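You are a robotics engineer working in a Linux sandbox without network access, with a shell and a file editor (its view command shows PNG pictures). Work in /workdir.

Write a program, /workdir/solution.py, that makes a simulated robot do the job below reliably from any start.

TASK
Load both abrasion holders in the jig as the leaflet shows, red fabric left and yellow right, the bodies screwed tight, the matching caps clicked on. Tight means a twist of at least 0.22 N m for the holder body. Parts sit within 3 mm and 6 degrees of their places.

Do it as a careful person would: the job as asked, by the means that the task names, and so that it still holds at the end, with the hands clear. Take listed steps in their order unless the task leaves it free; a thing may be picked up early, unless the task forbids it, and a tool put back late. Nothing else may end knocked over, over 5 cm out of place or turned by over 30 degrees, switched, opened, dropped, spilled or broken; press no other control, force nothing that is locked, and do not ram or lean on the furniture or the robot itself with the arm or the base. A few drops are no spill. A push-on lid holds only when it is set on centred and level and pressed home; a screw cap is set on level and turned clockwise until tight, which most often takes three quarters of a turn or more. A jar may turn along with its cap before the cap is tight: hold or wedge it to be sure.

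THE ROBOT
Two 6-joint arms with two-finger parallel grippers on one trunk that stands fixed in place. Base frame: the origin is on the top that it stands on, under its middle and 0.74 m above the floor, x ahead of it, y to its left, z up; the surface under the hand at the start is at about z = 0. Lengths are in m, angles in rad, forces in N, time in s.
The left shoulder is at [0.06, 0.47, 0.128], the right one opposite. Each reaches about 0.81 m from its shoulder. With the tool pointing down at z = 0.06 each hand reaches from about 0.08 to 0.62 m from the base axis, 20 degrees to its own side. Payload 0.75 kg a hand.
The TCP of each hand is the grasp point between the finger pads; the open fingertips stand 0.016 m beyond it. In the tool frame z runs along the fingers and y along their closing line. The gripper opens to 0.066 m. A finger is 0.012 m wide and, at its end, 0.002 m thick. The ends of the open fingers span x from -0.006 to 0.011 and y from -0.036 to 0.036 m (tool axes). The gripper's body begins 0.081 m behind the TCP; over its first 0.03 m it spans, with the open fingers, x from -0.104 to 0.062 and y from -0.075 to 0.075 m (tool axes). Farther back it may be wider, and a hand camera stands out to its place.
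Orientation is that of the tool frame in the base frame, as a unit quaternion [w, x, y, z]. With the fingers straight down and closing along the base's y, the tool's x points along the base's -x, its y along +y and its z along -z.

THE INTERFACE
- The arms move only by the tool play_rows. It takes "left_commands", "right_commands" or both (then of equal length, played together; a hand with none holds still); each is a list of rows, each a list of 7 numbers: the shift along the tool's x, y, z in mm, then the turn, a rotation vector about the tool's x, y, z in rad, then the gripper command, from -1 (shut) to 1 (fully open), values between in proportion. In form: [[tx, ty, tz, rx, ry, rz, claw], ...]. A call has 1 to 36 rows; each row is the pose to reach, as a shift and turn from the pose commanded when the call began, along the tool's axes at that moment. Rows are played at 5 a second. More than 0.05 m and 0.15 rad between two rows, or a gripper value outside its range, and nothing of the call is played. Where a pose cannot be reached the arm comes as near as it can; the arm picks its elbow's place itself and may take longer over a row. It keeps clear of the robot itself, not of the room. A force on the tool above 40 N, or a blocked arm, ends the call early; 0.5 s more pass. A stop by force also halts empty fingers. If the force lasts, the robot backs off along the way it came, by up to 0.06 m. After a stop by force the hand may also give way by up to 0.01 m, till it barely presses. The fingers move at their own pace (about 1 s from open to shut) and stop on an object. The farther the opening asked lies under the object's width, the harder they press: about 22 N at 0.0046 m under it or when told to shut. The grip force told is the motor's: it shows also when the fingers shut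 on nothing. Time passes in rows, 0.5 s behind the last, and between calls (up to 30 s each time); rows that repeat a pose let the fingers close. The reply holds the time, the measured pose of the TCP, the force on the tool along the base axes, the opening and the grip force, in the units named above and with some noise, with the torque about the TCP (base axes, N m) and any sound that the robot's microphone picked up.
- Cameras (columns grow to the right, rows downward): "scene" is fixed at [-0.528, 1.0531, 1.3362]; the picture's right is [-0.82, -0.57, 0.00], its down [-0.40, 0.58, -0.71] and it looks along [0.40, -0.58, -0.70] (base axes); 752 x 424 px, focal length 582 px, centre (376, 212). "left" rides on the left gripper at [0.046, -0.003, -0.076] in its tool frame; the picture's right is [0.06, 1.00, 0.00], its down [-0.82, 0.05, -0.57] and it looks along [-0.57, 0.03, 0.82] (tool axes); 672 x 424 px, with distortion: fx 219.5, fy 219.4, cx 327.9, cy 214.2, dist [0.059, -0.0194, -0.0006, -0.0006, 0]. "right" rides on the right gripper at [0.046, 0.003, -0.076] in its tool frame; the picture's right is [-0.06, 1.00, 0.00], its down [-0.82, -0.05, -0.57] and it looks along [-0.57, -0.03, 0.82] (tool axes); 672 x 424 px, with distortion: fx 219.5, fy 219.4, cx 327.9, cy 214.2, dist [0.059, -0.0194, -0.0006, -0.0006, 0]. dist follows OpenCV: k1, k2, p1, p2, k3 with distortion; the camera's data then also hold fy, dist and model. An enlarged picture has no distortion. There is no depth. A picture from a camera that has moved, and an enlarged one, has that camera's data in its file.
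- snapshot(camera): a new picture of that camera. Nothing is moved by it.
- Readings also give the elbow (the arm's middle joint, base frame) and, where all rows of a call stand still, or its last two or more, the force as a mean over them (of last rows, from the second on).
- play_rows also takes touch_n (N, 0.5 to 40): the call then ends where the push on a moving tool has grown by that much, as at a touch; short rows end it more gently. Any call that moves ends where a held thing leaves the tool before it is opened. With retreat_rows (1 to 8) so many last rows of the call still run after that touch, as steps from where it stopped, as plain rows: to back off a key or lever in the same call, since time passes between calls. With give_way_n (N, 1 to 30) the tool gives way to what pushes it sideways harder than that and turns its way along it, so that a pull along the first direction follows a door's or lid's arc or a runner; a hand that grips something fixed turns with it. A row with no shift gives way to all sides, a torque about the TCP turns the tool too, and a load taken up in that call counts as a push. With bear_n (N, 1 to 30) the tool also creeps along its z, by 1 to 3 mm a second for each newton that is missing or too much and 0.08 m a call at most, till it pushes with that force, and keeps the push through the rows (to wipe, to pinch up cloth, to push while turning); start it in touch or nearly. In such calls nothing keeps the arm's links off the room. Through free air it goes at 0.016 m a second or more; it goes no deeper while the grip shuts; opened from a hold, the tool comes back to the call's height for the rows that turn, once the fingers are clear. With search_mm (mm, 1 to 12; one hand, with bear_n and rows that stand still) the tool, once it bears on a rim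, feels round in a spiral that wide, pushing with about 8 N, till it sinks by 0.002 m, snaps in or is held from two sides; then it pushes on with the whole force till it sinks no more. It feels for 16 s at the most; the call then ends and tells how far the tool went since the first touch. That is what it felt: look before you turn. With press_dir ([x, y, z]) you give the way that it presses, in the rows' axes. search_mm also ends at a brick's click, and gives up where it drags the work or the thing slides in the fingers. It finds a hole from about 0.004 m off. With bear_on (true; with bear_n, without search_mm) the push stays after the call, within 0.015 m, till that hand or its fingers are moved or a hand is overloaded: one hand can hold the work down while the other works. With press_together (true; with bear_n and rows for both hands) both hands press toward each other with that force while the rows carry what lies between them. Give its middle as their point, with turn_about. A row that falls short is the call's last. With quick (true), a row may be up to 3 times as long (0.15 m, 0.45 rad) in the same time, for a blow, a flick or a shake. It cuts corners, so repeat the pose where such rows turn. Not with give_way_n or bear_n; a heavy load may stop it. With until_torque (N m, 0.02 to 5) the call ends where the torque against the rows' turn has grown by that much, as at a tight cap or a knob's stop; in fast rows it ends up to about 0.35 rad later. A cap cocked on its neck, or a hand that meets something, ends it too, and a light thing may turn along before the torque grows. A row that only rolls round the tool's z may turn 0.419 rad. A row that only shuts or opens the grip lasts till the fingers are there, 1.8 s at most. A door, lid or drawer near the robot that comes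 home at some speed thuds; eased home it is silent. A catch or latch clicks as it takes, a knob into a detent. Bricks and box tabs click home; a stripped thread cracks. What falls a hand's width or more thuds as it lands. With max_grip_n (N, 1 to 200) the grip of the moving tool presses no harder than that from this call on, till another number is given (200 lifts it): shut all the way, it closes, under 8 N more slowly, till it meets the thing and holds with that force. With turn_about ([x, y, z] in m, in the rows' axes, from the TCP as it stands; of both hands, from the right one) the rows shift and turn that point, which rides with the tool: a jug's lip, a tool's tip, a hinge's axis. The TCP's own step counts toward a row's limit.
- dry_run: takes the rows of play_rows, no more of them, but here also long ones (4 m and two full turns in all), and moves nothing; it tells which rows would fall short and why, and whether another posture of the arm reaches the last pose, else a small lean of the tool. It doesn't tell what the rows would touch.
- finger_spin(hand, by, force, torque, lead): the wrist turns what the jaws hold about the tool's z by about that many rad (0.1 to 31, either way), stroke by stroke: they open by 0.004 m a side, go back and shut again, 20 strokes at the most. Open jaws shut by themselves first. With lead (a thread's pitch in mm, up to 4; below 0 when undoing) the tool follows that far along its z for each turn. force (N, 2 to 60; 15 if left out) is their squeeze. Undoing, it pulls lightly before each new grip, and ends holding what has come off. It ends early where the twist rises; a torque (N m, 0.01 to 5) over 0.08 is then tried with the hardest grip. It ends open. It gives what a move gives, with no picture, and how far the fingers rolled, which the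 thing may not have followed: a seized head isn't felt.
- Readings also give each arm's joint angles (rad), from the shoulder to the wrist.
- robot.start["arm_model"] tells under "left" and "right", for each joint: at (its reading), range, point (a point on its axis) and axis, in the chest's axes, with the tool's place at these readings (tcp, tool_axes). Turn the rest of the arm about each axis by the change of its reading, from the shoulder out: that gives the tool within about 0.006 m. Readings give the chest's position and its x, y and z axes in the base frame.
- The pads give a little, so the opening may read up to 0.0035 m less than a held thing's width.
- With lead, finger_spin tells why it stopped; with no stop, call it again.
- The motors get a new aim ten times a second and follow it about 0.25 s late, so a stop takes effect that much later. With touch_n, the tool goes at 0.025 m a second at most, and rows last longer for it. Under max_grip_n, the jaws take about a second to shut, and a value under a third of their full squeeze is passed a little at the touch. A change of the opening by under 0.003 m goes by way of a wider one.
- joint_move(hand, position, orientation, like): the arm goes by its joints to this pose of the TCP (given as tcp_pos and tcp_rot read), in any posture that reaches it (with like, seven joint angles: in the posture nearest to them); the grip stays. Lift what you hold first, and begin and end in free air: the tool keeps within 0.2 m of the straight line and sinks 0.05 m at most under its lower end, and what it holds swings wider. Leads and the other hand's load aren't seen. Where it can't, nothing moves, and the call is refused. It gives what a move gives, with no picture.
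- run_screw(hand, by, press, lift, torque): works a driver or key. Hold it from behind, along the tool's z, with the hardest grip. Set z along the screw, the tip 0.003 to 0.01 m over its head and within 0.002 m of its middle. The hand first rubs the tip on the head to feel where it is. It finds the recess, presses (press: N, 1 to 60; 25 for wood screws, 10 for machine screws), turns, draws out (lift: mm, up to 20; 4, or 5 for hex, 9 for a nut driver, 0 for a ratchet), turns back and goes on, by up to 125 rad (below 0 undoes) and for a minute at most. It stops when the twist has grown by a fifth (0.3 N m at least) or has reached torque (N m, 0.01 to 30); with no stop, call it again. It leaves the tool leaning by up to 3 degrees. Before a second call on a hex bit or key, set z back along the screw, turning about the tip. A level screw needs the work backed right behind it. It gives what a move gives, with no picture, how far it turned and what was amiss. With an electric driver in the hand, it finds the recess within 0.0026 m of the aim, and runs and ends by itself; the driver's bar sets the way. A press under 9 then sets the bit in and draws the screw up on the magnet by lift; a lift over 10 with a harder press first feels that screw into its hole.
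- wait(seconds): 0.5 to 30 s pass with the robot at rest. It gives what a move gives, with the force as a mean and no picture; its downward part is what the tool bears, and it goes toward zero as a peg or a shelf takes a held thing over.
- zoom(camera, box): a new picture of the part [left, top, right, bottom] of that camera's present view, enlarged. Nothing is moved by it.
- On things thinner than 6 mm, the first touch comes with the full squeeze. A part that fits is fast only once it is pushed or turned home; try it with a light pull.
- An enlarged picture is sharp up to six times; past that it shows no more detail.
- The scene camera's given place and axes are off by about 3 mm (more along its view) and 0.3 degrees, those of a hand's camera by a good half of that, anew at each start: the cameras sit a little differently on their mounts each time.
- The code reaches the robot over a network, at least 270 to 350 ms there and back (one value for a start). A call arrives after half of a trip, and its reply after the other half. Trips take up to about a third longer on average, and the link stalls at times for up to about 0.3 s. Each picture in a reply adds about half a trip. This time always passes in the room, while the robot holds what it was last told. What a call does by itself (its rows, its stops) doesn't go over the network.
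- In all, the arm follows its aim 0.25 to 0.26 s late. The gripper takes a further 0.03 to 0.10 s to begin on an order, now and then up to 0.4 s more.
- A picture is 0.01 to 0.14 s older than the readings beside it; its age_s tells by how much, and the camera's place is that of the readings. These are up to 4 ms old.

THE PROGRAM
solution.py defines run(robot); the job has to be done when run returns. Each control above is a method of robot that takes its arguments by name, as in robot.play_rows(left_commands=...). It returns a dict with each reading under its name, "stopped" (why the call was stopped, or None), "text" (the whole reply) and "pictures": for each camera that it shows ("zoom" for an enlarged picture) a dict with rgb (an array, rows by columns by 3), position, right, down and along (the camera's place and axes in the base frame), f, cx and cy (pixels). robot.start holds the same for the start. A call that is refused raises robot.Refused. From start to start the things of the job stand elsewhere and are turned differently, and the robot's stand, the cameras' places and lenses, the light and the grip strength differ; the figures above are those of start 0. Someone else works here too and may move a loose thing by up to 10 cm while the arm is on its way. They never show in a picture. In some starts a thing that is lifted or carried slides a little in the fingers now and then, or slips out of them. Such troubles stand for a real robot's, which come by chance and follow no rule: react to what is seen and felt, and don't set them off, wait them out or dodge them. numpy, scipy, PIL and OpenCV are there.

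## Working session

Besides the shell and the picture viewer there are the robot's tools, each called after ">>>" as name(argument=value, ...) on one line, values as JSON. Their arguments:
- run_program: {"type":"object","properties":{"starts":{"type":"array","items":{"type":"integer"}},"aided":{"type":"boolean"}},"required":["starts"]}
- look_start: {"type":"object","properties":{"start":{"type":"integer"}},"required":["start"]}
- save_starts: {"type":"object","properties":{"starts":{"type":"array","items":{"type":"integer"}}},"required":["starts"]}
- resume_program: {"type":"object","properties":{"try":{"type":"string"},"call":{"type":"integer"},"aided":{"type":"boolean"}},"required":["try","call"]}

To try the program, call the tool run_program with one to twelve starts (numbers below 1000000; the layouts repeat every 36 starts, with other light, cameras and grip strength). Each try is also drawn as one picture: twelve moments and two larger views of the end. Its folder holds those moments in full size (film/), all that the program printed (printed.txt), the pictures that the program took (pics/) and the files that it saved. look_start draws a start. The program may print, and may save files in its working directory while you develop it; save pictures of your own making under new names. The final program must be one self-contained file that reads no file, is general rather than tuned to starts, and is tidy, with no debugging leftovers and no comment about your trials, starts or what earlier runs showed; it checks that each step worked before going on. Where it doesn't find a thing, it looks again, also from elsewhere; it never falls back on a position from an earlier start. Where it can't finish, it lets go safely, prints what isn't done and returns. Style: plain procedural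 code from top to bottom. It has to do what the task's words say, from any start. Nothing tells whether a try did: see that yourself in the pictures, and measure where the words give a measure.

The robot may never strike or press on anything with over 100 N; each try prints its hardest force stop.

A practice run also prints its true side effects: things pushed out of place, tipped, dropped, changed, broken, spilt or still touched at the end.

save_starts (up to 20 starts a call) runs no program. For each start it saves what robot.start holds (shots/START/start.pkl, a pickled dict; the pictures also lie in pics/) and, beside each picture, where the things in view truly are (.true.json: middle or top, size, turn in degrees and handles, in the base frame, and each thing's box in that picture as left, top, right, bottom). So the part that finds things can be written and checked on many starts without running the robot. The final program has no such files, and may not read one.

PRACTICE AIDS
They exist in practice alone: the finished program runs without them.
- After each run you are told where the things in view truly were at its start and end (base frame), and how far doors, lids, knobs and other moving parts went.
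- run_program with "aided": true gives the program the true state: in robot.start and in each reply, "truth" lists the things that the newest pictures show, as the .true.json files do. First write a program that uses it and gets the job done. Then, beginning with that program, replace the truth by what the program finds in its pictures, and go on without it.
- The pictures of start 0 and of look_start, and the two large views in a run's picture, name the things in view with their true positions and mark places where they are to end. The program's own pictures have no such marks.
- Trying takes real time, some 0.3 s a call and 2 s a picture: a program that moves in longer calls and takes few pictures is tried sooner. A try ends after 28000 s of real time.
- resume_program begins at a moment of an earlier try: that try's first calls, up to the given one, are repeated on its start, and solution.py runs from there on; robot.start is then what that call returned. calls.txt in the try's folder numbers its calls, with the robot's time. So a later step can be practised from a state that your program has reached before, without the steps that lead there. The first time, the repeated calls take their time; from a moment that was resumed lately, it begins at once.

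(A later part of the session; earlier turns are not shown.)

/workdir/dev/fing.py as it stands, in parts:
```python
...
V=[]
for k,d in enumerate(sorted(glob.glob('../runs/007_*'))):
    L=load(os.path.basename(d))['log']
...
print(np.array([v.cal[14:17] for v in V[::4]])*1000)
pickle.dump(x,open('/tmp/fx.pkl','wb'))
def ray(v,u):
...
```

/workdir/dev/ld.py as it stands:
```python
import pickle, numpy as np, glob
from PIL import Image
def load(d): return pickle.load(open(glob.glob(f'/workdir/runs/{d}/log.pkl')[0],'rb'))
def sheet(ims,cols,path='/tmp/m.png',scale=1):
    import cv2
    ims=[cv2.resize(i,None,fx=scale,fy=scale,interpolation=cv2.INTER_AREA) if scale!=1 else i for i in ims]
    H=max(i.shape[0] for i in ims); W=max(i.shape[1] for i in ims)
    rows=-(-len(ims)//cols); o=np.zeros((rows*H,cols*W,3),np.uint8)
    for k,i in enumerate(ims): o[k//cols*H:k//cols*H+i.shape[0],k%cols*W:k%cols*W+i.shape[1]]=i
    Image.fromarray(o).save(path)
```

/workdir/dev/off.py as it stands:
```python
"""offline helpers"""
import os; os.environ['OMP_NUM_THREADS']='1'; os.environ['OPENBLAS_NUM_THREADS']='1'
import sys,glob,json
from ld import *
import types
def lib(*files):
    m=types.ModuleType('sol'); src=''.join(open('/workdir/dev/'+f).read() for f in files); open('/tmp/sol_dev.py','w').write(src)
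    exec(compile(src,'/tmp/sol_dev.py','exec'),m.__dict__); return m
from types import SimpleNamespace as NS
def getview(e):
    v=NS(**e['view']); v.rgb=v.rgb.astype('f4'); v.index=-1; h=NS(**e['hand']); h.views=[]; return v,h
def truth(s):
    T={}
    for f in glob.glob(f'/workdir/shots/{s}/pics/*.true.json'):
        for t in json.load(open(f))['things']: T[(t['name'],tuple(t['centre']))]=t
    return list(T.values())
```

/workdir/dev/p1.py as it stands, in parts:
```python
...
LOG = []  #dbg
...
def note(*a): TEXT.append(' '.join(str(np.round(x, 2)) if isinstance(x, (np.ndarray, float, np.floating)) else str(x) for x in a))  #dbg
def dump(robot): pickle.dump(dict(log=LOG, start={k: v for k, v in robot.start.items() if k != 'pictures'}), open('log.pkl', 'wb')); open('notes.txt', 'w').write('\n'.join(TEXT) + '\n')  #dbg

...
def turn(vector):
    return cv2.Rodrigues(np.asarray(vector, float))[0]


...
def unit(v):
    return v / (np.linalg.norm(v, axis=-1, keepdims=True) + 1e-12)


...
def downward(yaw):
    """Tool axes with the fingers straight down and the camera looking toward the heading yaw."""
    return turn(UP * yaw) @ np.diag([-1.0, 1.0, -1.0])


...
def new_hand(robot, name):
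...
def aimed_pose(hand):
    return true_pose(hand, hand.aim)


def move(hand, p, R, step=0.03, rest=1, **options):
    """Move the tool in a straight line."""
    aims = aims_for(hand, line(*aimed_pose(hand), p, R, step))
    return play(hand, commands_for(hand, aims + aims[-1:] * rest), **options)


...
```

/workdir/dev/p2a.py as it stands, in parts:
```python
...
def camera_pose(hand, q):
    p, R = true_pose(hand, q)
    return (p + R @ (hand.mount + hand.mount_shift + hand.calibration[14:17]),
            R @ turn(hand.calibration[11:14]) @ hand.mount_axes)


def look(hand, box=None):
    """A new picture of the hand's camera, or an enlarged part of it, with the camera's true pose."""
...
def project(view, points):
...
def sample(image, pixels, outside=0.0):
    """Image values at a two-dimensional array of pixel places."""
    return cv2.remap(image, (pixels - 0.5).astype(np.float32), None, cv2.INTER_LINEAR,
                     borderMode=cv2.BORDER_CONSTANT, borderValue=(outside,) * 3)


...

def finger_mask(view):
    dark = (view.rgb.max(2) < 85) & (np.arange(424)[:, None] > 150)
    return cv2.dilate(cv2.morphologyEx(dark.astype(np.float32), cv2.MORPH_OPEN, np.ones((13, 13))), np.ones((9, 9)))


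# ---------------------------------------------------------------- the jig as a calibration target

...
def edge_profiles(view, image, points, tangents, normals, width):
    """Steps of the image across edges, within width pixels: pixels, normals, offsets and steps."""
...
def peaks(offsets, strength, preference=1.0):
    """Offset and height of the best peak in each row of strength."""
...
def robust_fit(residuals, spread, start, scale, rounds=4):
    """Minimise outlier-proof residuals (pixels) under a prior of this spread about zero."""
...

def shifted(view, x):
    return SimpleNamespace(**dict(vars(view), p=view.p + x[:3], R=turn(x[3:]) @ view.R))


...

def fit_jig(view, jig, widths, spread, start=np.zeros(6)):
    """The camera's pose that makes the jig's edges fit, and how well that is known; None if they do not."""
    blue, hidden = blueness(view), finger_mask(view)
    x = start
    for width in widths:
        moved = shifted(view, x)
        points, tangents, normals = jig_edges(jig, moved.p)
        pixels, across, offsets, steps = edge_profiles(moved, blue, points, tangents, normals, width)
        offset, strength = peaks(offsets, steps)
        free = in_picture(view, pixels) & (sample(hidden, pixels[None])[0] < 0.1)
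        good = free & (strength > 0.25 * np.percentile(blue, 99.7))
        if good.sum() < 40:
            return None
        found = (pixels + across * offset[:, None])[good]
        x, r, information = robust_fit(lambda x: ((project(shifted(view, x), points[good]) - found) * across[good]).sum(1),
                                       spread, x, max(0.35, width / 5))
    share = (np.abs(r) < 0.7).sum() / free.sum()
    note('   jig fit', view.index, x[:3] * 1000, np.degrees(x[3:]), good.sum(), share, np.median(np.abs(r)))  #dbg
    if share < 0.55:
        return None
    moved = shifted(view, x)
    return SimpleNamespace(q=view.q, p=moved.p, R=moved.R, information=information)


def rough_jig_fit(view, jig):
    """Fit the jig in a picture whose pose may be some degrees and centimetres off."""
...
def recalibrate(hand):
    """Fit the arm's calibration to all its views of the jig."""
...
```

```bash
cd /workdir; ls runs/001_start0 runs/001_start0/pics runs/003_start7/pics | head -60; ls shots/0 shots/0/pics; python3 -c "
import json;d=json.load(open('shots/0/pics/000_scene.true.json'));print({k:v for k,v in d.items() if k!='things'});[print(t) for t in d['things']]"
```

```text
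runs/001_start0:
calls.txt
film
film.png
pics
printed.txt
solution.py

runs/001_start0/pics:
000_left.json
000_left.png
000_right.json
000_right.png
000_scene.json
000_scene.png
001_zoom.json
001_zoom.png
002_zoom.json
002_zoom.png
003_zoom.json
003_zoom.png
004_zoom.json
004_zoom.png
005_zoom.json
005_zoom.png
006_zoom.json
006_zoom.png

runs/003_start7/pics:
000_left.json
000_left.png
000_right.json
000_right.png
000_scene.json
000_scene.png
001_zoom.json
001_zoom.png
002_zoom.json
002_zoom.png
003_zoom.json
003_zoom.png
004_zoom.json
004_zoom.png
005_zoom.json
005_zoom.png
006_zoom.json
006_zoom.png
007_zoom.json
007_zoom.png
008_zoom.json
008_zoom.png
009_zoom.json
009_zoom.png
010_zoom.json
010_zoom.png
shots/0:
pics
start.pkl

shots/0/pics:
000_left.json
000_left.png
000_left.true.json
000_right.json
000_right.png
000_right.true.json
000_scene.json
000_scene.png
000_scene.true.json
{'time_s': 0.0}
{'name': 'ring nut', 'centre': [0.264, 0.15, 0.007], 'size': [0.058, 0.05, 0.014], 'yaw': 140.0, 'tilt': 0, 'foot_top_z': [0.0, 0.014], 'box': [325, 240, 343, 255]}
{'name': 'red fabric disc', 'centre': [0.364, -0.125, 0.02], 'size': [0.038, 0.038, 0.002], 'yaw': 87.0, 'tilt': 0, 'foot_top_z': [0.019, 0.021], 'box': [354, 178, 365, 186]}
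{'name': 'foam disc', 'centre': [0.362, 0.125, 0.021], 'size': [0.038, 0.038, 0.004], 'yaw': 90.0, 'tilt': 0, 'foot_top_z': [0.019, 0.023]}
{'name': 'steel insert', 'centre': [0.097, 0.006, 0.009], 'size': [0.038, 0.038, 0.018], 'yaw': -170.0, 'tilt': 0, 'foot_top_z': [0.0, 0.019], 'box': [399, 236, 411, 246]}
{'name': 'spindle', 'centre': [0.362, -0.014, 0.051], 'size': [0.018, 0.018, 0.092], 'yaw': 90.0, 'tilt': 0, 'foot_top_z': [0.005, 0.097], 'box': [337, 183, 342, 201]}
{'name': 'loading weight', 'centre': [0.34, 0.306, 0.012], 'size': [0.052, 0.052, 0.024], 'yaw': -37.0, 'tilt': 0, 'foot_top_z': [0.0, 0.024], 'box': [272, 258, 291, 277]}
{'name': 'ring nut', 'centre': [0.467, -0.396, 0.007], 'size': [0.058, 0.05, 0.014], 'yaw': -158.0, 'tilt': 0, 'foot_top_z': [0.0, 0.014], 'box': [372, 129, 387, 140]}
{'name': 'yellow fabric disc', 'centre': [0.362, 0.055, 0.02], 'size': [0.038, 0.038, 0.002], 'yaw': 90.0, 'tilt': 0, 'foot_top_z': [0.019, 0.021]}
{'name': 'foam disc', 'centre': [0.362, -0.205, 0.021], 'size': [0.038, 0.038, 0.004], 'yaw': 90.0, 'tilt': 0, 'foot_top_z': [0.019, 0.023], 'box': [368, 165, 379, 173]}
{'name': 'steel insert', 'centre': [0.153, -0.184, 0.009], 'size': [0.038, 0.038, 0.018], 'yaw': 133.0, 'tilt': 0, 'foot_top_z': [0.0, 0.019], 'box': [416, 195, 427, 204]}
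{'name': 'spindle', 'centre': [0.362, -0.066, 0.051], 'size': [0.018, 0.018, 0.092], 'yaw': 90.0, 'tilt': 0, 'foot_top_z': [0.005, 0.097], 'box': [346, 174, 352, 192]}
{'name': 'loading weight', 'centre': [0.267, -0.407, 0.012], 'size': [0.052, 0.052, 0.024], 'yaw': 76.0, 'tilt': 0, 'foot_top_z': [0.0, 0.024], 'box': [419, 143, 434, 157]}
{'name': 'holder body', 'centre': [0.071, 0.253, 0.021], 'size': [0.052, 0.052, 0.041], 'yaw': 145.0, 'tilt': 0, 'foot_top_z': [0.0, 0.041], 'box': [357, 287, 375, 307]}
{'name': 'red marker cap', 'centre': [0.181, 0.006, 0.008], 'size': [0.018, 0.018, 0.016], 'yaw': -2.0, 'tilt': 0, 'foot_top_z': [0.0, 0.016], 'box': [380, 226, 385, 233]}
{'name': 'holder body', 'centre': [0.029, -0.258, 0.021], 'size': [0.052, 0.052, 0.041], 'yaw': -29.0, 'tilt': 0, 'foot_top_z': [0.0, 0.041], 'box': [460, 191, 474, 207]}
{'name': 'yellow marker cap', 'centre': [0.151, 0.18, 0.008], 'size': [0.018, 0.018, 0.016], 'yaw': -9.0, 'tilt': 0, 'foot_top_z': [0.0, 0.016], 'box': [355, 265, 361, 273]}
```

View /tmp/m.png

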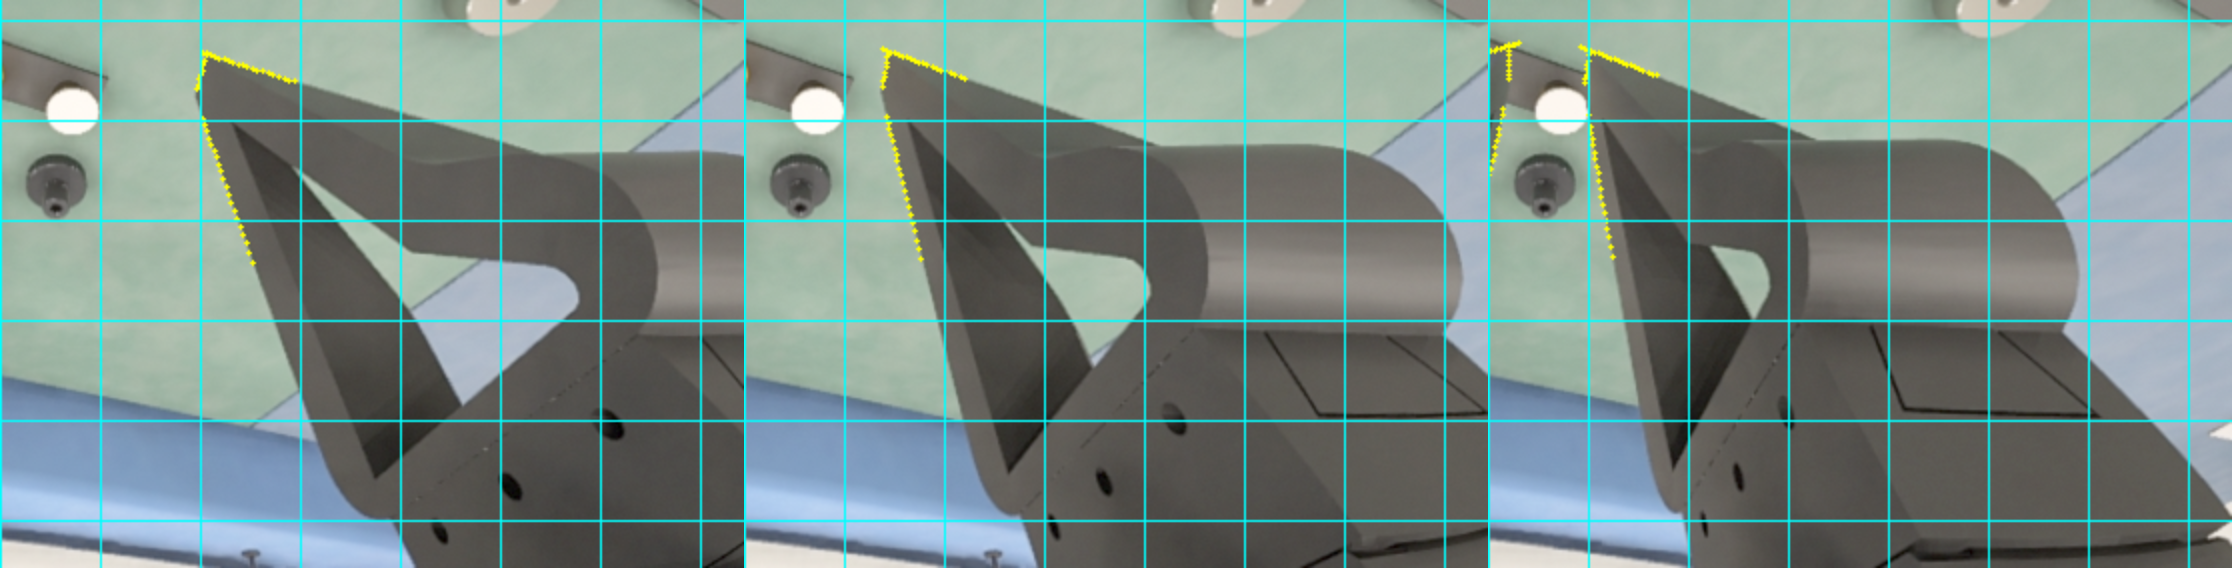

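View /workdir/start0/pics/000_scene.png

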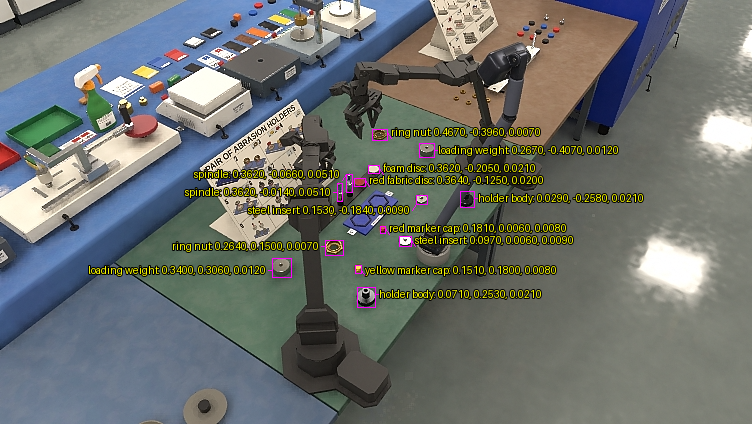

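```bash
cd /workdir/dev; cat > fing2.py <<'E'
from off import *
from scipy.optimize import least_squares
import cv2
S=lib('p1.py','p2a.py')
V=[]
for k,d in enumerate(sorted(glob.glob('../runs/007_*'))):
    L=load(os.path.basename(d))['log']
    for j,h in enumerate(('left','right')):
        P=[e for e in L if e['kind']=='pic' and e['h']==h][-8:-4]
        for e in P:
            v,hd=getview(e); v.p=hd.mount.copy(); v.R=hd.mount_axes; v.k=2*k+j; v.cal=e['cal']; V.append(v)
print([np.round(v.p*1000,1).tolist() for v in V[::4]])
NG=9
def edges(g,w):
    y1,z1,xb,yc,xc,xa,ya,yd,xd=g
    P=[];T=[];N=[]
    for s in(1,-1):
        for a,b,n,m in (((xb+12,y1,z1),(xb,y1,z1),(0,-1,0),8),((xb,y1,z1),(xc,yc,-30),(0,-1,0),20),((xa,ya,z1),(xd,yd,-5),(1,0,0),20)):
            a,b=[(np.array(x)*1e-3+[0,w/2,0])*[1,s,1] for x in(a,b)]
            for t in np.linspace(.2,.85,m): P.append(a+(b-a)*t);T.append(S.unit(b-a));N.append(np.array(n)*[1,s,1.])
    return np.array(P),np.array(T),np.array(N)
x0=pickle.load(open('/tmp/fx.pkl','rb')); M=x0[5:].reshape(-1,3); m=M.mean(0); print(x0[:5],m)
x=np.r_[0,16-m[2],-6-m[0],x0[0],x0[1]-m[0],6-m[0],x0[2],x0[4],x0[3]-m[0],(M-m).ravel()]
def sh(v,x): return S.shifted(v,np.r_[x[NG+3*v.k:NG+3+3*v.k]*1e-3,0,0,0])
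for w in(4,2,2):
    O=[]
    for v in V:
        pix,ac,off,st=S.edge_profiles(sh(v,x),v.rgb.max(2),*edges(x[:NG],v.width),w); o,s=S.peaks(off,-st); O.append((pix+ac*o[:,None],ac,s>20))
    f=lambda x:np.concatenate([((S.project(sh(v,x),edges(x[:NG],v.width)[0])-u)*n).sum(1)[ok] for v,(u,n,ok) in zip(V,O)]+[x[NG:]*0.05, x[NG:].reshape(-1,3).mean(0)*.5])
    s=least_squares(f,x,loss='cauchy',f_scale=max(.3,w/5),max_nfev=6); x=s.x; print(w,x[:NG].round(2),np.median(np.abs(s.fun)),len(s.fun))
M=x[NG:].reshape(-1,3); print(M.round(2).tolist(),M.mean(0),M.std(0))
pickle.dump(x,open('/tmp/fx2.pkl','wb'))
def ray(v,u):
    K=np.array([[v.focus[0],0,v.centre[0]],[0,v.focus[1],v.centre[1]],[0,0,1]]); d=cv2.undistortPoints(np.array([[u]],float),K,v.dist)[0,0]; return v.R@np.r_[d,1]
vs=[v for v in V if v.k==4]; vs=[vs[0],vs[2],vs[3]]
pts={'A':[(205,53),(141,50),(97,47)],'K':[(545,155),(413,145),(324,138)],'C1':[None,(590,147),(470,140)],'C2':[None,(690,205),(565,200)],'C3':[None,(718,275),(590,275)],'C4':[None,(701,335),(574,335)],'I1':[(330,480),(241,480),(172,480)],'I2':[(415,568),(294,568),(202,568)]}
for k,us in pts.items():
    f=lambda P:np.concatenate([S.project(sh(v,x),P*1e-3+[0,v.width/2,0])-(np.array(u)/2+[300,140]) for v,u in zip(vs,us) if u])
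    s=least_squares(f,[0,10,-30.]); print(k,s.x.round(1),np.abs(s.fun).max().round(1))
E
OMP_NUM_THREADS=1 python3 fing2.py
```

```text
[[47.3, -2.9, -76.8], [46.2, 3.1, -76.5], [46.0, -3.2, -76.5], [46.6, 3.1, -76.2], [46.0, -2.9, -76.4], [46.6, 3.4, -76.7], [46.1, -3.2, -76.6], [46.5, 3.3, -76.4], [46.0, -2.8, -76.8], [46.8, 3.1, -76.6], [46.8, -3.0, -76.6], [45.9, 3.0, -76.4]]
[  4.53946061 -22.24469284  -5.16780243   7.35282023  14.05571345] [-4.30239812 -0.38425364  0.47578743]
4 [  0.02  15.56  -1.62   4.57 -17.92  10.28  -5.15  14.02  11.52] 0.211565394553212 3828
2 [ -0.07  15.33  -1.48   4.56 -17.96   7.29   5.32   8.6   13.12] 0.11798032880622109 3784
2 [ -0.07  15.28  -1.48   4.55 -17.94   7.99   3.07   9.93  12.7 ] 0.10663382980185718 3843
[[-1.26, 0.56, 0.84], [-1.4, 0.9, 1.33], [-1.09, -0.96, 0.6], [0.56, 0.54, 0.74], [1.24, -0.66, -2.77], [-1.0, -2.0, 0.29], [-0.81, 0.83, 2.45], [-0.01, -1.17, -0.11], [2.38, 0.46, -1.8], [-0.64, -0.24, 0.93], [-0.86, 0.21, 0.09], [2.94, -3.1, -2.7]] [ 0.00388083 -0.38420138 -0.00836737] [1.40681441 1.18903379 1.54230829]
A [10.1 -1.4 13.2] 0.3
K [ 21.5  18.2 -38.7] 1.7
C1 [ 28.3  22.7 -48.2] 0.3
C2 [ 26.7  26.8 -53.4] 0.2
C3 [ 23.8  26.5 -57.8] 1.1
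C4 [ 19.9  26.  -60.1] 0.8
I1 [-31.5  10.  -52. ] 1.8
I2 [-18.4   7.7 -64.5] 1.6
```

```bash
cd /workdir/dev; python3 - <<'E'
s=open('p2a.py').read()
a=s.index('def finger_mask(view):'); b=s.index('# ---------------------------------------------------------------- the jig as')
s=s[:a]+s[b:]
a=s.index('def fit_jig(')
s=s[:a]+'''# Outline of a finger as its camera sees it, and three of its edges with their outward normals;
# in millimetres along the tool's axes, y counted from the pad.
FINGER_OUTLINE = np.array([[10.5, 0, 15.3], [21.5, 18.2, -38.7], [28.3, 22.7, -48.2], [26.7, 26.8, -53.4],
                           [23.8, 26.5, -57.8], [19.9, 26, -60.1], [12, 36, -64], [-18, 40, -70],
                           [-18.4, 7.7, -66], [-31.5, 9, -52], [-1.5, 0, 15.3]])
FINGER_EDGES = np.array([[[10.52, -0.07, 15.28], [-1.48, -0.07, 15.28], [0, -1, 0]],
                         [[-1.48, -0.07, 15.28], [-17.94, 4.55, -30], [0, -1, 0]],
                         [[7.99, 3.07, 15.28], [12.7, 9.93, -5], [1, 0, 0]]])


def finger_points(view, points, side):
    p, R = view.tool
    return p + (points / 1000 + [0, view.width / 2, 0]) * [1, side, 1] @ R.T


def finger_mask(view, margin=4):
    """Where the fingers hide the view."""
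    mask = np.zeros(view.rgb.shape[:2], np.float32)
    outline = np.concatenate([np.linspace(a, b, 6) for a, b in zip(FINGER_OUTLINE, np.roll(FINGER_OUTLINE, -1, 0))])
    for side in (1, -1):
        polygon = [np.clip(project(view, finger_points(view, outline, side)), -9000, 9000).astype(np.int32)]
        cv2.fillPoly(mask, polygon, 1)
        cv2.polylines(mask, polygon, True, 1, int(2 * margin * view.focus[0] / 220) + 1)
    return mask


def calibrate_mount(hand, views):
    """Find where the camera truly sits on the hand, from the edges of its open fingers."""
    shares = np.linspace(0.2, 0.85, 14)[:, None]
    points = np.concatenate([a + (b - a) * shares for a, b, _ in FINGER_EDGES])
    tangents = np.repeat(unit(FINGER_EDGES[:, 1] - FINGER_EDGES[:, 0]), len(shares), 0)
    normals = np.repeat(FINGER_EDGES[:, 2], len(shares), 0)
    opening = np.mean([view.width for view in views])
    views = [SimpleNamespace(**dict(vars(view), p=hand.mount, R=hand.mount_axes, tool=(np.zeros(3), np.eye(3)),
                                    width=opening)) for view in views]
    tangents, normals = (np.concatenate([v, v * [1, -1, 1]]) for v in (tangents, normals))
    points = np.concatenate([finger_points(views[0], points, side) for side in (1, -1)])
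    shift = np.zeros(3)
    for width in (12, 8, 5, 3, 2):
        found, weights = [], []
        for view in views:
            pixels, across, offsets, steps = edge_profiles(shifted(view, np.r_[shift, 0, 0, 0]), view.rgb.max(2),
                                                           points, tangents, normals, width)
            found.append(-steps)
        offset, strength = peaks(offsets, np.median(found, 0))
        good = strength > 15
        seen = (pixels + across * offset[:, None])[good]
        shift, r, _ = robust_fit(
            lambda x: ((project(shifted(views[0], np.r_[x, 0, 0, 0]), points[good]) - seen) * across[good]).sum(1),
            np.full(3, 0.003), shift, max(0.3, width / 5))
    note('   mount', hand.name, shift * 1000, good.mean(), np.median(np.abs(r)))  #dbg
    if (np.abs(r) < 0.7).sum() > 0.6 * len(points):
        hand.mount_shift = shift


'''+s[a:]
s=s.replace('''def shifted(view, x):
    return SimpleNamespace(**dict(vars(view), p=view.p + x[:3], R=turn(x[3:]) @ view.R))''','''def shifted(view, x):
    return SimpleNamespace(**dict(vars(view), p=view.p + x[:3], R=turn(x[3:]) @ view.R))''')
open('p2a.py','w').write(s)
E
cat > t1.py <<'E'
from off import *
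import cv2
S=lib('p1.py','p2a.py')
ims=[]
for k,d in enumerate(sorted(glob.glob('../runs/007_*'))):
    L=load(os.path.basename(d))['log']
    for j,h in enumerate(('left','right')):
        P=[e for e in L if e['kind']=='pic' and e['h']==h]
        v,hd=getview(P[0])
        S.calibrate_mount(hd,[getview(e)[0] for e in P[-12:-7]])
        S.calibrate_mount(hd,[getview(e)[0] for e in P[-12:-11]])
        if k in(0,5):
          for e in (P[-8],P[-1]):
            v,_=getview(e); v.p=v.p+v.tool[1]@hd.mount_shift
            m=S.finger_mask(v); im=v.rgb.copy(); im[m>0]=im[m>0]*.6+[100,0,0]; ims.append(im.astype('u1'))
print('\n'.join(S.TEXT)); sheet(ims,4,scale=.7)
E
python3 t1.py
```

```text
   mount left [-1.3   0.58  0.69] 1.0 0.07
   mount left [-1.3   0.58  0.66] 1.0 0.09
   mount right [-1.38  0.92  1.09] 1.0 0.11
   mount right [-1.37  0.92  1.13] 0.95 0.13
   mount left [-1.12 -0.97  0.62] 1.0 0.11
   mount left [-1.14 -0.96  0.63] 0.94 0.11
   mount right [0.64 0.55 0.39] 1.0 0.07
   mount right [0.63 0.55 0.4 ] 0.81 0.06
   mount left [ 1.22 -0.62 -2.84] 0.98 0.09
   mount left [ 1.21 -0.62 -2.84] 0.9 0.1
   mount right [-1.09 -2.    0.24] 1.0 0.16
   mount right [-1.08 -1.99  0.27] 0.95 0.17
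   mount left [-0.82  0.82  2.42] 1.0 0.07
   mount left [-0.83  0.81  2.38] 1.0 0.07
   mount right [-0.05 -1.17 -0.26] 1.0 0.1
   mount right [-0.07 -1.15 -0.26] 0.93 0.11
   mount left [ 2.12  0.49 -1.27] 1.0 0.11
   mount left [ 2.11  0.49 -1.28] 0.98 0.13
   mount right [-0.5  -0.21  0.53] 1.0 0.09
   mount right [-0.48 -0.22  0.52] 0.95 0.1
   mount left [-0.9   0.25  0.08] 1.0 0.1
   mount left [-0.91  0.25  0.09] 0.98 0.1
   mount right [ 2.92 -3.12 -2.78] 1.0 0.06
   mount right [ 2.9  -3.12 -2.77] 0.94 0.1
```

View /tmp/m.png

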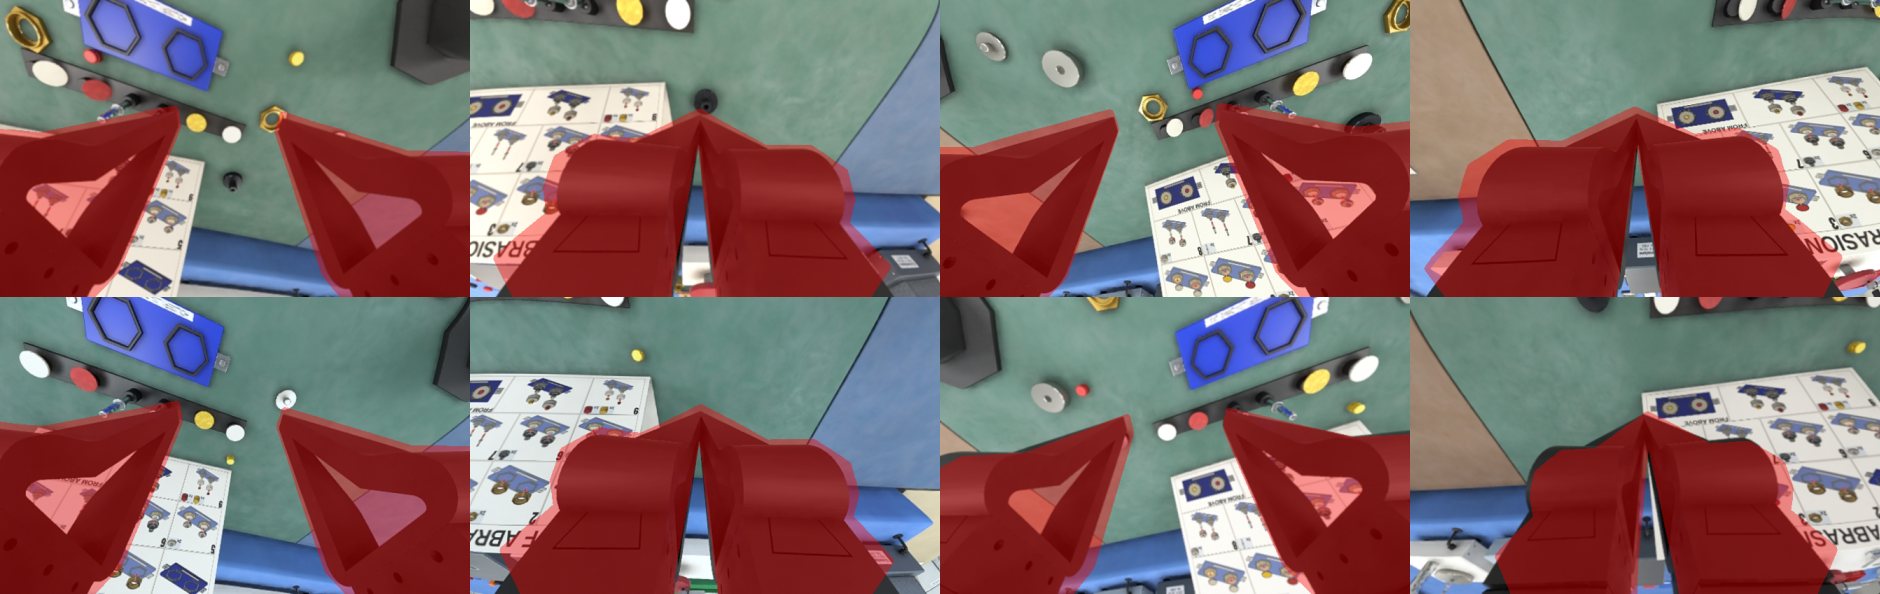

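```bash
cd /workdir/dev; python3 - <<'E'
s=open('p2a.py').read()
a=s.index('def calibrate_mount'); b=s.index('def fit_jig(')
s=s[:a]+'''def calibrate_mount(hand, view):
    """Find where the camera truly sits on the hand, from the edges of its open fingers."""
    view = SimpleNamespace(**dict(vars(view), p=hand.mount, R=hand.mount_axes, tool=(np.zeros(3), np.eye(3))))
    shares = np.linspace(0.2, 0.85, 14)[:, None]
    points = np.concatenate([a + (b - a) * shares for a, b, _ in FINGER_EDGES])
    points = np.concatenate([finger_points(view, points, side) for side in (1, -1)])
    tangents, normals = (np.repeat(np.concatenate([v, v * [1, -1, 1]]), len(shares), 0)
                         for v in (unit(FINGER_EDGES[:, 1] - FINGER_EDGES[:, 0]), FINGER_EDGES[:, 2]))
    x, spread = np.zeros(6), np.array([0.003] * 3 + [1e-5] * 3)
    for width in (12, 8, 5, 3, 2):
        pixels, across, offsets, steps = edge_profiles(shifted(view, x), view.rgb.max(2), points, tangents, normals, width)
        offset, strength = peaks(offsets, -steps)
        good = strength > 15
        found = (pixels + across * offset[:, None])[good]
        x, r, _ = robust_fit(lambda x: ((project(shifted(view, x), points[good]) - found) * across[good]).sum(1),
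                             spread, x, max(0.3, width / 5))
    note('   mount', hand.name, x[:3] * 1000, good.mean(), np.median(np.abs(r)))  #dbg
    if (np.abs(r) < 0.6).sum() < 0.7 * len(points):
        return False
    hand.mount_shift = x[:3]
    return True


'''+s[b:]
open('p2a.py','w').write(s)
E
cat > e4.py <<'E'
def park(h): move(h, np.array([0.30,0.45*h.side,0.24]), downward(0), 0.04)
def zoom_on(h,v,c,r):
    u=project(v,c+np.array([[a,b,d] for a in(-r,r) for b in(-r,r) for d in(-r*.7,r*.7)]))
    m=u.mean(0); s=max(np.ptp(u[:,0])/672,np.ptp(u[:,1])/424,1/6.)
    box=[int(m[0]-336*s),int(m[1]-212*s),int(m[0]+336*s),int(m[1]+212*s)]
    box=[max(box[0],0),max(box[1],0),min(box[2],672),min(box[3],424)]
    return look(h,box)
def run(robot):
    H=[new_hand(robot,n) for n in('left','right')]
    T=robot.start['truth']; note(type(T), str(T)[:300])
    if isinstance(T,dict): T=T.get('things',T)
    for h in H: park(h)
    jig=np.array([0.262,-0.04,0])
    try:
      for h in H:
        s=h.side
        LOG.append(dict(kind='jig',jig=jig))
        for k,(x,y,z,yaw) in enumerate(((0,0.09,0.15,0),(0,0.07,0.07,0),(0,0.05,0.07,-1.4),(-0.02,0.14,0.12,-1.3),(0.0,0.12,0.22,0.3))):
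            move(h,jig+[x,y*s,z],downward(yaw*s),0.04,rest=2); v=look(h)
            if k==0:
                calibrate_mount(h,v); v.p,v.R=camera_pose(h,v.q)
            f=rough_jig_fit(v,jig) if k<2 else fit_jig(v,jig,(8,5,3,2),np.array([.01]*3+[.03]*3))
            if f: h.views.append(f); recalibrate(h)
        items={'left':[('nut',(0.264,0.15,0.007),.032,-1.0),('weight',(0.34,0.306,0.012),.032,-0.3),('body',(0.071,0.253,0.021),.035,-1.5),('cap',(0.151,0.18,0.008),.014,-1.2),('spindle',(0.362,-0.014,0.03),.04,-0.3),('spindletop',(0.362,-0.014,0.08),.03,-0.3),('foam',(0.362,0.125,0.015),.03,-0.3)],
               'right':[('insert',(0.153,-0.184,0.009),.025,1.2),('red',(0.364,-0.125,0.015),.03,0.3),('nut',(0.467,-0.396,0.007),.032,0)]}[h.name]
        for name,c,r,yaw in items:
            c=np.array(c); d=np.array([np.cos(yaw),np.sin(yaw),0])
            hi=max(2*c[2],0.03) if not name.startswith('spindle') else 0.1
            for tag,p in (('top',np.r_[(c+d*0.03)[:2],hi+0.035]),('side',np.r_[(c-d*0.10)[:2],0.065])):
                if name=='spindle' and tag=='top': continue
                move(h,np.r_[aimed_pose(h)[0][:2],0.15],aimed_pose(h)[1],0.04,rest=0)
                move(h,np.r_[p[:2],0.15],downward(yaw),0.04,rest=0)
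                move(h,p,downward(yaw),0.03,rest=2)
                v=look(h); LOG[-1].update(name=name,tag=tag,c=c)
                zoom_on(h,v,c,r); LOG[-1].update(name=name,tag=tag+'z',c=c)
        move(h,np.r_[aimed_pose(h)[0][:2],0.2],aimed_pose(h)[1],0.04,rest=0)
        park(h)
    finally: dump(robot)
E
cat p1.py p2a.py e4.py > ../solution.py
```

```text
(no output)
```

>>> run_program(starts=[0], aided=true)

```text
start 0: the program crashed; ended at 85 s after 58 calls; force stops 0; side effects: none; picture: runs/008_start0/film.png
truly, at the start (base frame, m): ring nut middle [0.264, 0.15, 0.007], turned 140.0 degrees; red fabric disc middle [0.364, -0.125, 0.02], turned 87.0 degrees; foam disc middle [0.362, 0.125, 0.021], turned 90.0 degrees; steel insert middle [0.097, 0.006, 0.009], turned -170.0 degrees; spindle middle [0.362, -0.014, 0.051], turned 90.0 degrees; loading weight middle [0.34, 0.306, 0.012], turned -37.0 degrees; ring nut middle [0.467, -0.396, 0.007], turned -158.0 degrees; yellow fabric disc middle [0.362, 0.055, 0.02], turned 90.0 degrees; foam disc middle [0.362, -0.205, 0.021], turned 90.0 degrees; steel insert middle [0.153, -0.184, 0.009], turned 133.0 degrees; spindle middle [0.362, -0.066, 0.051], turned 90.0 degrees; loading weight middle [0.267, -0.407, 0.012], turned 76.0 degrees; holder body middle [0.071, 0.253, 0.021], turned 145.0 degrees; red marker cap middle [0.181, 0.006, 0.008], turned -2.0 degrees; holder body middle [0.029, -0.258, 0.021], turned -29.0 degrees; yellow marker cap middle [0.151, 0.18, 0.008], turned -9.0 degrees
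truly, at the end (base frame, m): ring nut middle [0.264, 0.15, 0.007], turned 140.0 degrees; red fabric disc middle [0.364, -0.125, 0.02], turned 87.0 degrees; foam disc middle [0.362, 0.125, 0.021], turned 90.0 degrees; steel insert middle [0.097, 0.006, 0.009], turned -170.0 degrees; spindle middle [0.362, -0.014, 0.051], turned 90.0 degrees; loading weight middle [0.34, 0.306, 0.012], turned -37.0 degrees; ring nut middle [0.467, -0.396, 0.007], turned -158.0 degrees; yellow fabric disc middle [0.362, 0.055, 0.02], turned 90.0 degrees; foam disc middle [0.362, -0.205, 0.021], turned 90.0 degrees; steel insert middle [0.153, -0.184, 0.009], turned 133.0 degrees; spindle middle [0.362, -0.066, 0.051], turned 90.0 degrees; loading weight middle [0.267, -0.407, 0.012], turned 76.0 degrees; holder body middle [0.071, 0.253, 0.021], turned 145.0 degrees; red marker cap middle [0.181, 0.006, 0.008], turned -2.0 degrees; holder body middle [0.029, -0.258, 0.021], turned -29.0 degrees; yellow marker cap middle [0.151, 0.18, 0.008], turned -9.0 degrees
Traceback (most recent call last):
  File "solution.py", line 552, in run
    move(h,np.r_[p[:2],0.15],downward(yaw),0.04,rest=0)
    ~~~~^^^^^^^^^^^^^^^^^^^^^^^^^^^^^^^^^^^^^^^^^^^^^^^
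  File "solution.py", line 220, in move
    aims = aims_for(hand, line(*aimed_pose(hand), p, R, step))
  File "solution.py", line 210, in aims_for
    aims.append(joints_for(hand, p, R, aims[-1]))
                ~~~~~~~~~~^^^^^^^^^^^^^^^^^^^^^^
  File "solution.py", line 106, in joints_for
    q = inverse(hand, p - hand.calibration[8:11] - hand.trim, R, near)
  File "solution.py", line 83, in inverse
    raise Trouble("a pose is out of reach")
<run_path>.Trouble: a pose is out of reach
```

```bash
cd /workdir/dev; cut -c1-220 ../runs/008_start0/notes.txt | head -30; cat > t2.py <<'E'
from off import *
L=load('008_start0')['log']
P=[e for e in L if e['kind']=='pic' and 'name' in e]
print([(e['name'],e['tag'],e['view']['rgb'].shape) for e in P])
for e in P[:2]: print(e['view']['R'].round(3),e['view']['focus'],e['view']['centre'],e['view']['dist'],e['view']['q'])
sheet([e['view']['rgb'] for e in P if e['tag'].endswith('z')],3,scale=.9)
E
python3 t2.py
```

```text
<class 'list'> [{'name': 'ring nut', 'centre': [0.264, 0.15, 0.007], 'size': [0.058, 0.05, 0.014], 'yaw': 140.0, 'tilt': 0, 'foot_top_z': [0.0, 0.014]}, {'name': 'red fabric disc', 'centre': [0.364, -0.125, 0.02], 'size'
   mount left [-0.59  0.73  1.68] 0.95 0.1
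   jig fit 4 [ 2.99  0.8  -1.34] [1.06 1.09 2.26] 368 0.98 0.1
   cal left [-19.46   2.89   2.84   9.    19.05  18.88   0.03   0.01  -3.07  -3.1    0.01  -0.06   0.03  -0.07   0.    -0.    -0.  ]
   jig fit 6 [-0.46 -0.46  0.72] [ 0.15 -0.02  0.03] 321 0.9 0.17
   cal left [-6.95 -3.34 11.59  8.25 18.14 31.85 -3.34  0.15  2.7  -2.67  0.08 -0.21 -0.17 -0.09 -0.01 -0.01 -0.01]
   jig fit 8 [-0.33  1.23 -0.39] [-0.04 -0.1   0.  ] 333 0.97 0.17
   cal left [-7.89  0.21  7.23  7.88 17.98 31.76 -1.38  0.55  2.22 -1.29  0.41 -0.51  0.29  0.65  0.47 -0.48 -0.03]
   jig fit 10 [0.41 0.58 0.08] [-0.07 -0.06  0.01] 373 0.92 0.1
   cal left [-0.11 -3.07 11.04  8.31 16.7  39.44  8.82  0.73  6.07 -0.37  0.13 -1.18  0.39  0.61  0.58 -0.49 -0.01]
   jig fit 12 [1.91 0.38 0.38] [-0.03  0.43 -0.07] 300 1.0 0.08
   cal left [ 0.06 -2.93  9.61  9.17 17.97 39.34  8.78  0.64  6.28 -0.12 -0.21 -1.64  0.54  0.69  0.55 -0.53  0.  ]
[('nut', 'top', (424, 672, 3)), ('nut', 'topz', (422, 672, 3)), ('nut', 'side', (424, 672, 3)), ('nut', 'sidez', (422, 672, 3)), ('weight', 'top', (424, 672, 3)), ('weight', 'topz', (422, 672, 3)), ('weight', 'side', (424, 672, 3)), ('weight', 'sidez', (422, 672, 3)), ('body', 'top', (424, 672, 3)), ('body', 'topz', (422, 672, 3)), ('body', 'side', (424, 672, 3)), ('body', 'sidez', (422, 672, 3)), ('cap', 'top', (424, 672, 3)), ('cap', 'topz', (422, 672, 3)), ('cap', 'side', (424, 672, 3)), ('cap', 'sidez', (422, 672, 3)), ('spindle', 'side', (424, 672, 3)), ('spindle', 'sidez', (422, 672, 3))]
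[[ 0.808  0.475  0.349]
 [ 0.59  -0.653 -0.475]
 [ 0.002  0.59  -0.808]] [219.5 219.4] [327.9 214.2] [ 0.059  -0.0194 -0.0006 -0.0006  0.    ] [ 1.02009645  0.26005975  1.74817615 -0.01168663  1.09115788 -0.01835171]
[[ 0.808  0.475  0.349]
 [ 0.59  -0.653 -0.475]
 [ 0.002  0.589 -0.808]] [406.9 406.9] [326.6 422.2] [0. 0. 0. 0. 0.] [ 1.01996349  0.2601558   1.74847516 -0.0117073   1.09125257 -0.01838309]
```

View /tmp/m.png

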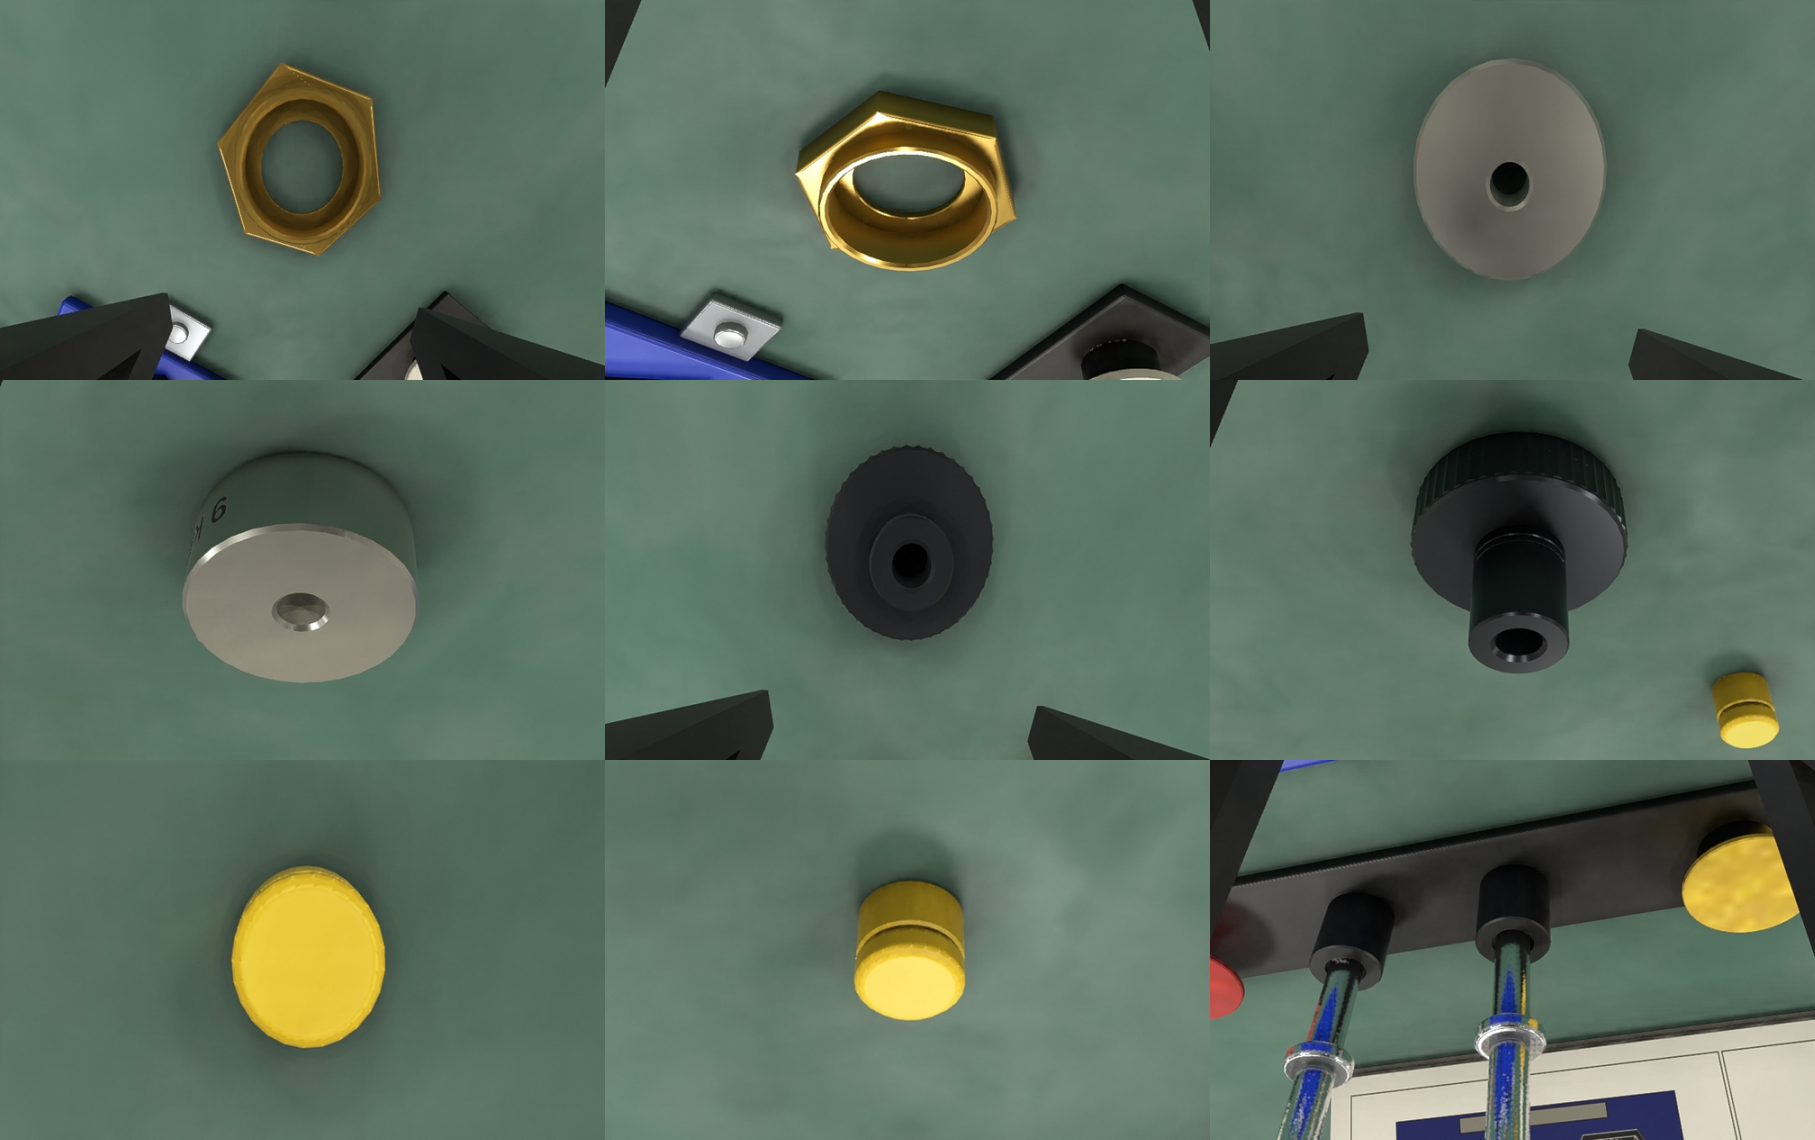

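```bash
cd /workdir/dev; cat > prof.py <<'E'
from off import *
import cv2
S=lib('p1.py','p2a.py')
run=sys.argv[1]; names=sys.argv[2:]
L=load(run)['log']
ims=[]
for name in names:
    e=[e for e in L if e.get('name')==name and e['tag']=='sidez'][0]; v,h=getview(e); c=e['c'].copy(); c[2]=0
    # rectify: the vertical plane through the axis, facing the camera
    d=S.unit((c-v.p)*[1,1,0]); l=np.cross(S.UP,d)
    g=cv2.GaussianBlur(np.log(v.rgb+15),(0,0),.7); gx=cv2.Sobel(g,-1,1,0); gy=cv2.Sobel(g,-1,0,1)
    a=np.linspace(0,2*np.pi,90,endpoint=False); ring=np.cos(a)[:,None]*d+np.sin(a)[:,None]*l; tan=np.cross(S.UP,ring)
    def resp(c,r,z):
        P=c+ring[None]*r[:,None,None]+S.UP*z; u=S.project(v,P); t=S.unit(S.project(v,P+tan*1e-4)-u)
        return np.minimum(np.linalg.norm(S.sample(gx,u)*t[...,1:]-S.sample(gy,u)*t[...,:1],axis=-1),1.0)**.7
    R=np.arange(0.002,0.031,0.0001); Z=np.arange(-0.003,0.046 if not name.startswith('spin') else 0.1,0.0002)
    def full(c,st=1): return np.array([resp(c,R[::st],z).mean(1) for z in Z[::st]])
    M=full(c,2); i,j=np.unravel_index(M.argmax(),M.shape); r0,z0=R[::2][j],Z[::2][i]
    best=max(((resp(c+l*s,np.array([r0]),z0).mean(),s) for s in np.arange(-.002,.002,.0001)))
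    c=c+l*best[1]; M=full(c)
    from scipy.ndimage import maximum_filter
    pk=np.argwhere((M==maximum_filter(M,(9,7)))); pk=sorted(pk,key=lambda p:-M[p[0],p[1]])[:9]
    print(name,'shift',round(best[1]*1000,1),[(round(R[j]*1000,1),round(Z[i]*1000,1),round(float(M[i,j]),2)) for i,j in pk])
    im=v.rgb.copy(); im=(255*(im/255)**.6).astype('u1'); u=S.project(v,e['c']); im=cv2.resize(im,None,fx=3,fy=3,interpolation=cv2.INTER_CUBIC)
    for k,(i,j) in enumerate(pk):
        for q in S.project(v,c+ring[::2]*R[j]+S.UP*Z[i]): cv2.circle(im,(int(q[0]*3),int(q[1]*3)),1,[(255,0,0),(0,255,0),(0,0,255),(255,0,255),(0,255,255),(255,255,255),(255,128,0),(0,0,0),(128,0,255)][k],-1)
    x,y=(u*3).astype(int); ims.append(im[max(0,y-450):y+450,max(0,x-450):x+450])
sheet(ims,2)
E
python3 prof.py 008_start0 nut weight body cap
```

```text
nut shift -0.1 [(np.float64(21.4), np.float64(13.4), 1.0), (np.float64(19.4), np.float64(12.8), 0.99), (np.float64(22.1), np.float64(12.8), 0.99), (np.float64(20.4), np.float64(13.6), 0.99), (np.float64(13.6), np.float64(3.4), 0.93), (np.float64(21.0), np.float64(11.4), 0.92), (np.float64(17.7), np.float64(-1.2), 0.86), (np.float64(2.0), np.float64(13.6), 0.85), (np.float64(14.6), np.float64(-0.8), 0.85)]
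weight shift -0.3 [(np.float64(5.4), np.float64(21.6), 0.98), (np.float64(26.0), np.float64(21.6), 0.91), (np.float64(6.3), np.float64(22.6), 0.9), (np.float64(25.0), np.float64(22.6), 0.85), (np.float64(2.7), np.float64(19.0), 0.78), (np.float64(3.1), np.float64(19.4), 0.76), (np.float64(3.9), np.float64(24.8), 0.69), (np.float64(2.6), np.float64(24.0), 0.65), (np.float64(2.0), np.float64(26.4), 0.63)]
body shift 0.3 [(np.float64(2.0), np.float64(43.0), 0.84), (np.float64(2.0), np.float64(8.8), 0.75), (np.float64(4.6), np.float64(38.8), 0.73), (np.float64(2.1), np.float64(6.6), 0.71), (np.float64(3.3), np.float64(5.6), 0.69), (np.float64(4.2), np.float64(6.8), 0.69), (np.float64(3.4), np.float64(33.6), 0.69), (np.float64(3.6), np.float64(41.8), 0.69), (np.float64(2.6), np.float64(6.2), 0.68)]
cap shift 0.4 [(np.float64(9.0), np.float64(14.2), 1.0), (np.float64(7.4), np.float64(15.4), 0.9), (np.float64(9.1), np.float64(0.2), 0.81), (np.float64(3.4), np.float64(3.0), 0.73), (np.float64(3.0), np.float64(3.6), 0.72), (np.float64(4.7), np.float64(4.2), 0.69), (np.float64(2.0), np.float64(7.0), 0.66), (np.float64(9.1), np.float64(8.8), 0.65), (np.float64(9.1), np.float64(10.8), 0.65)]
```

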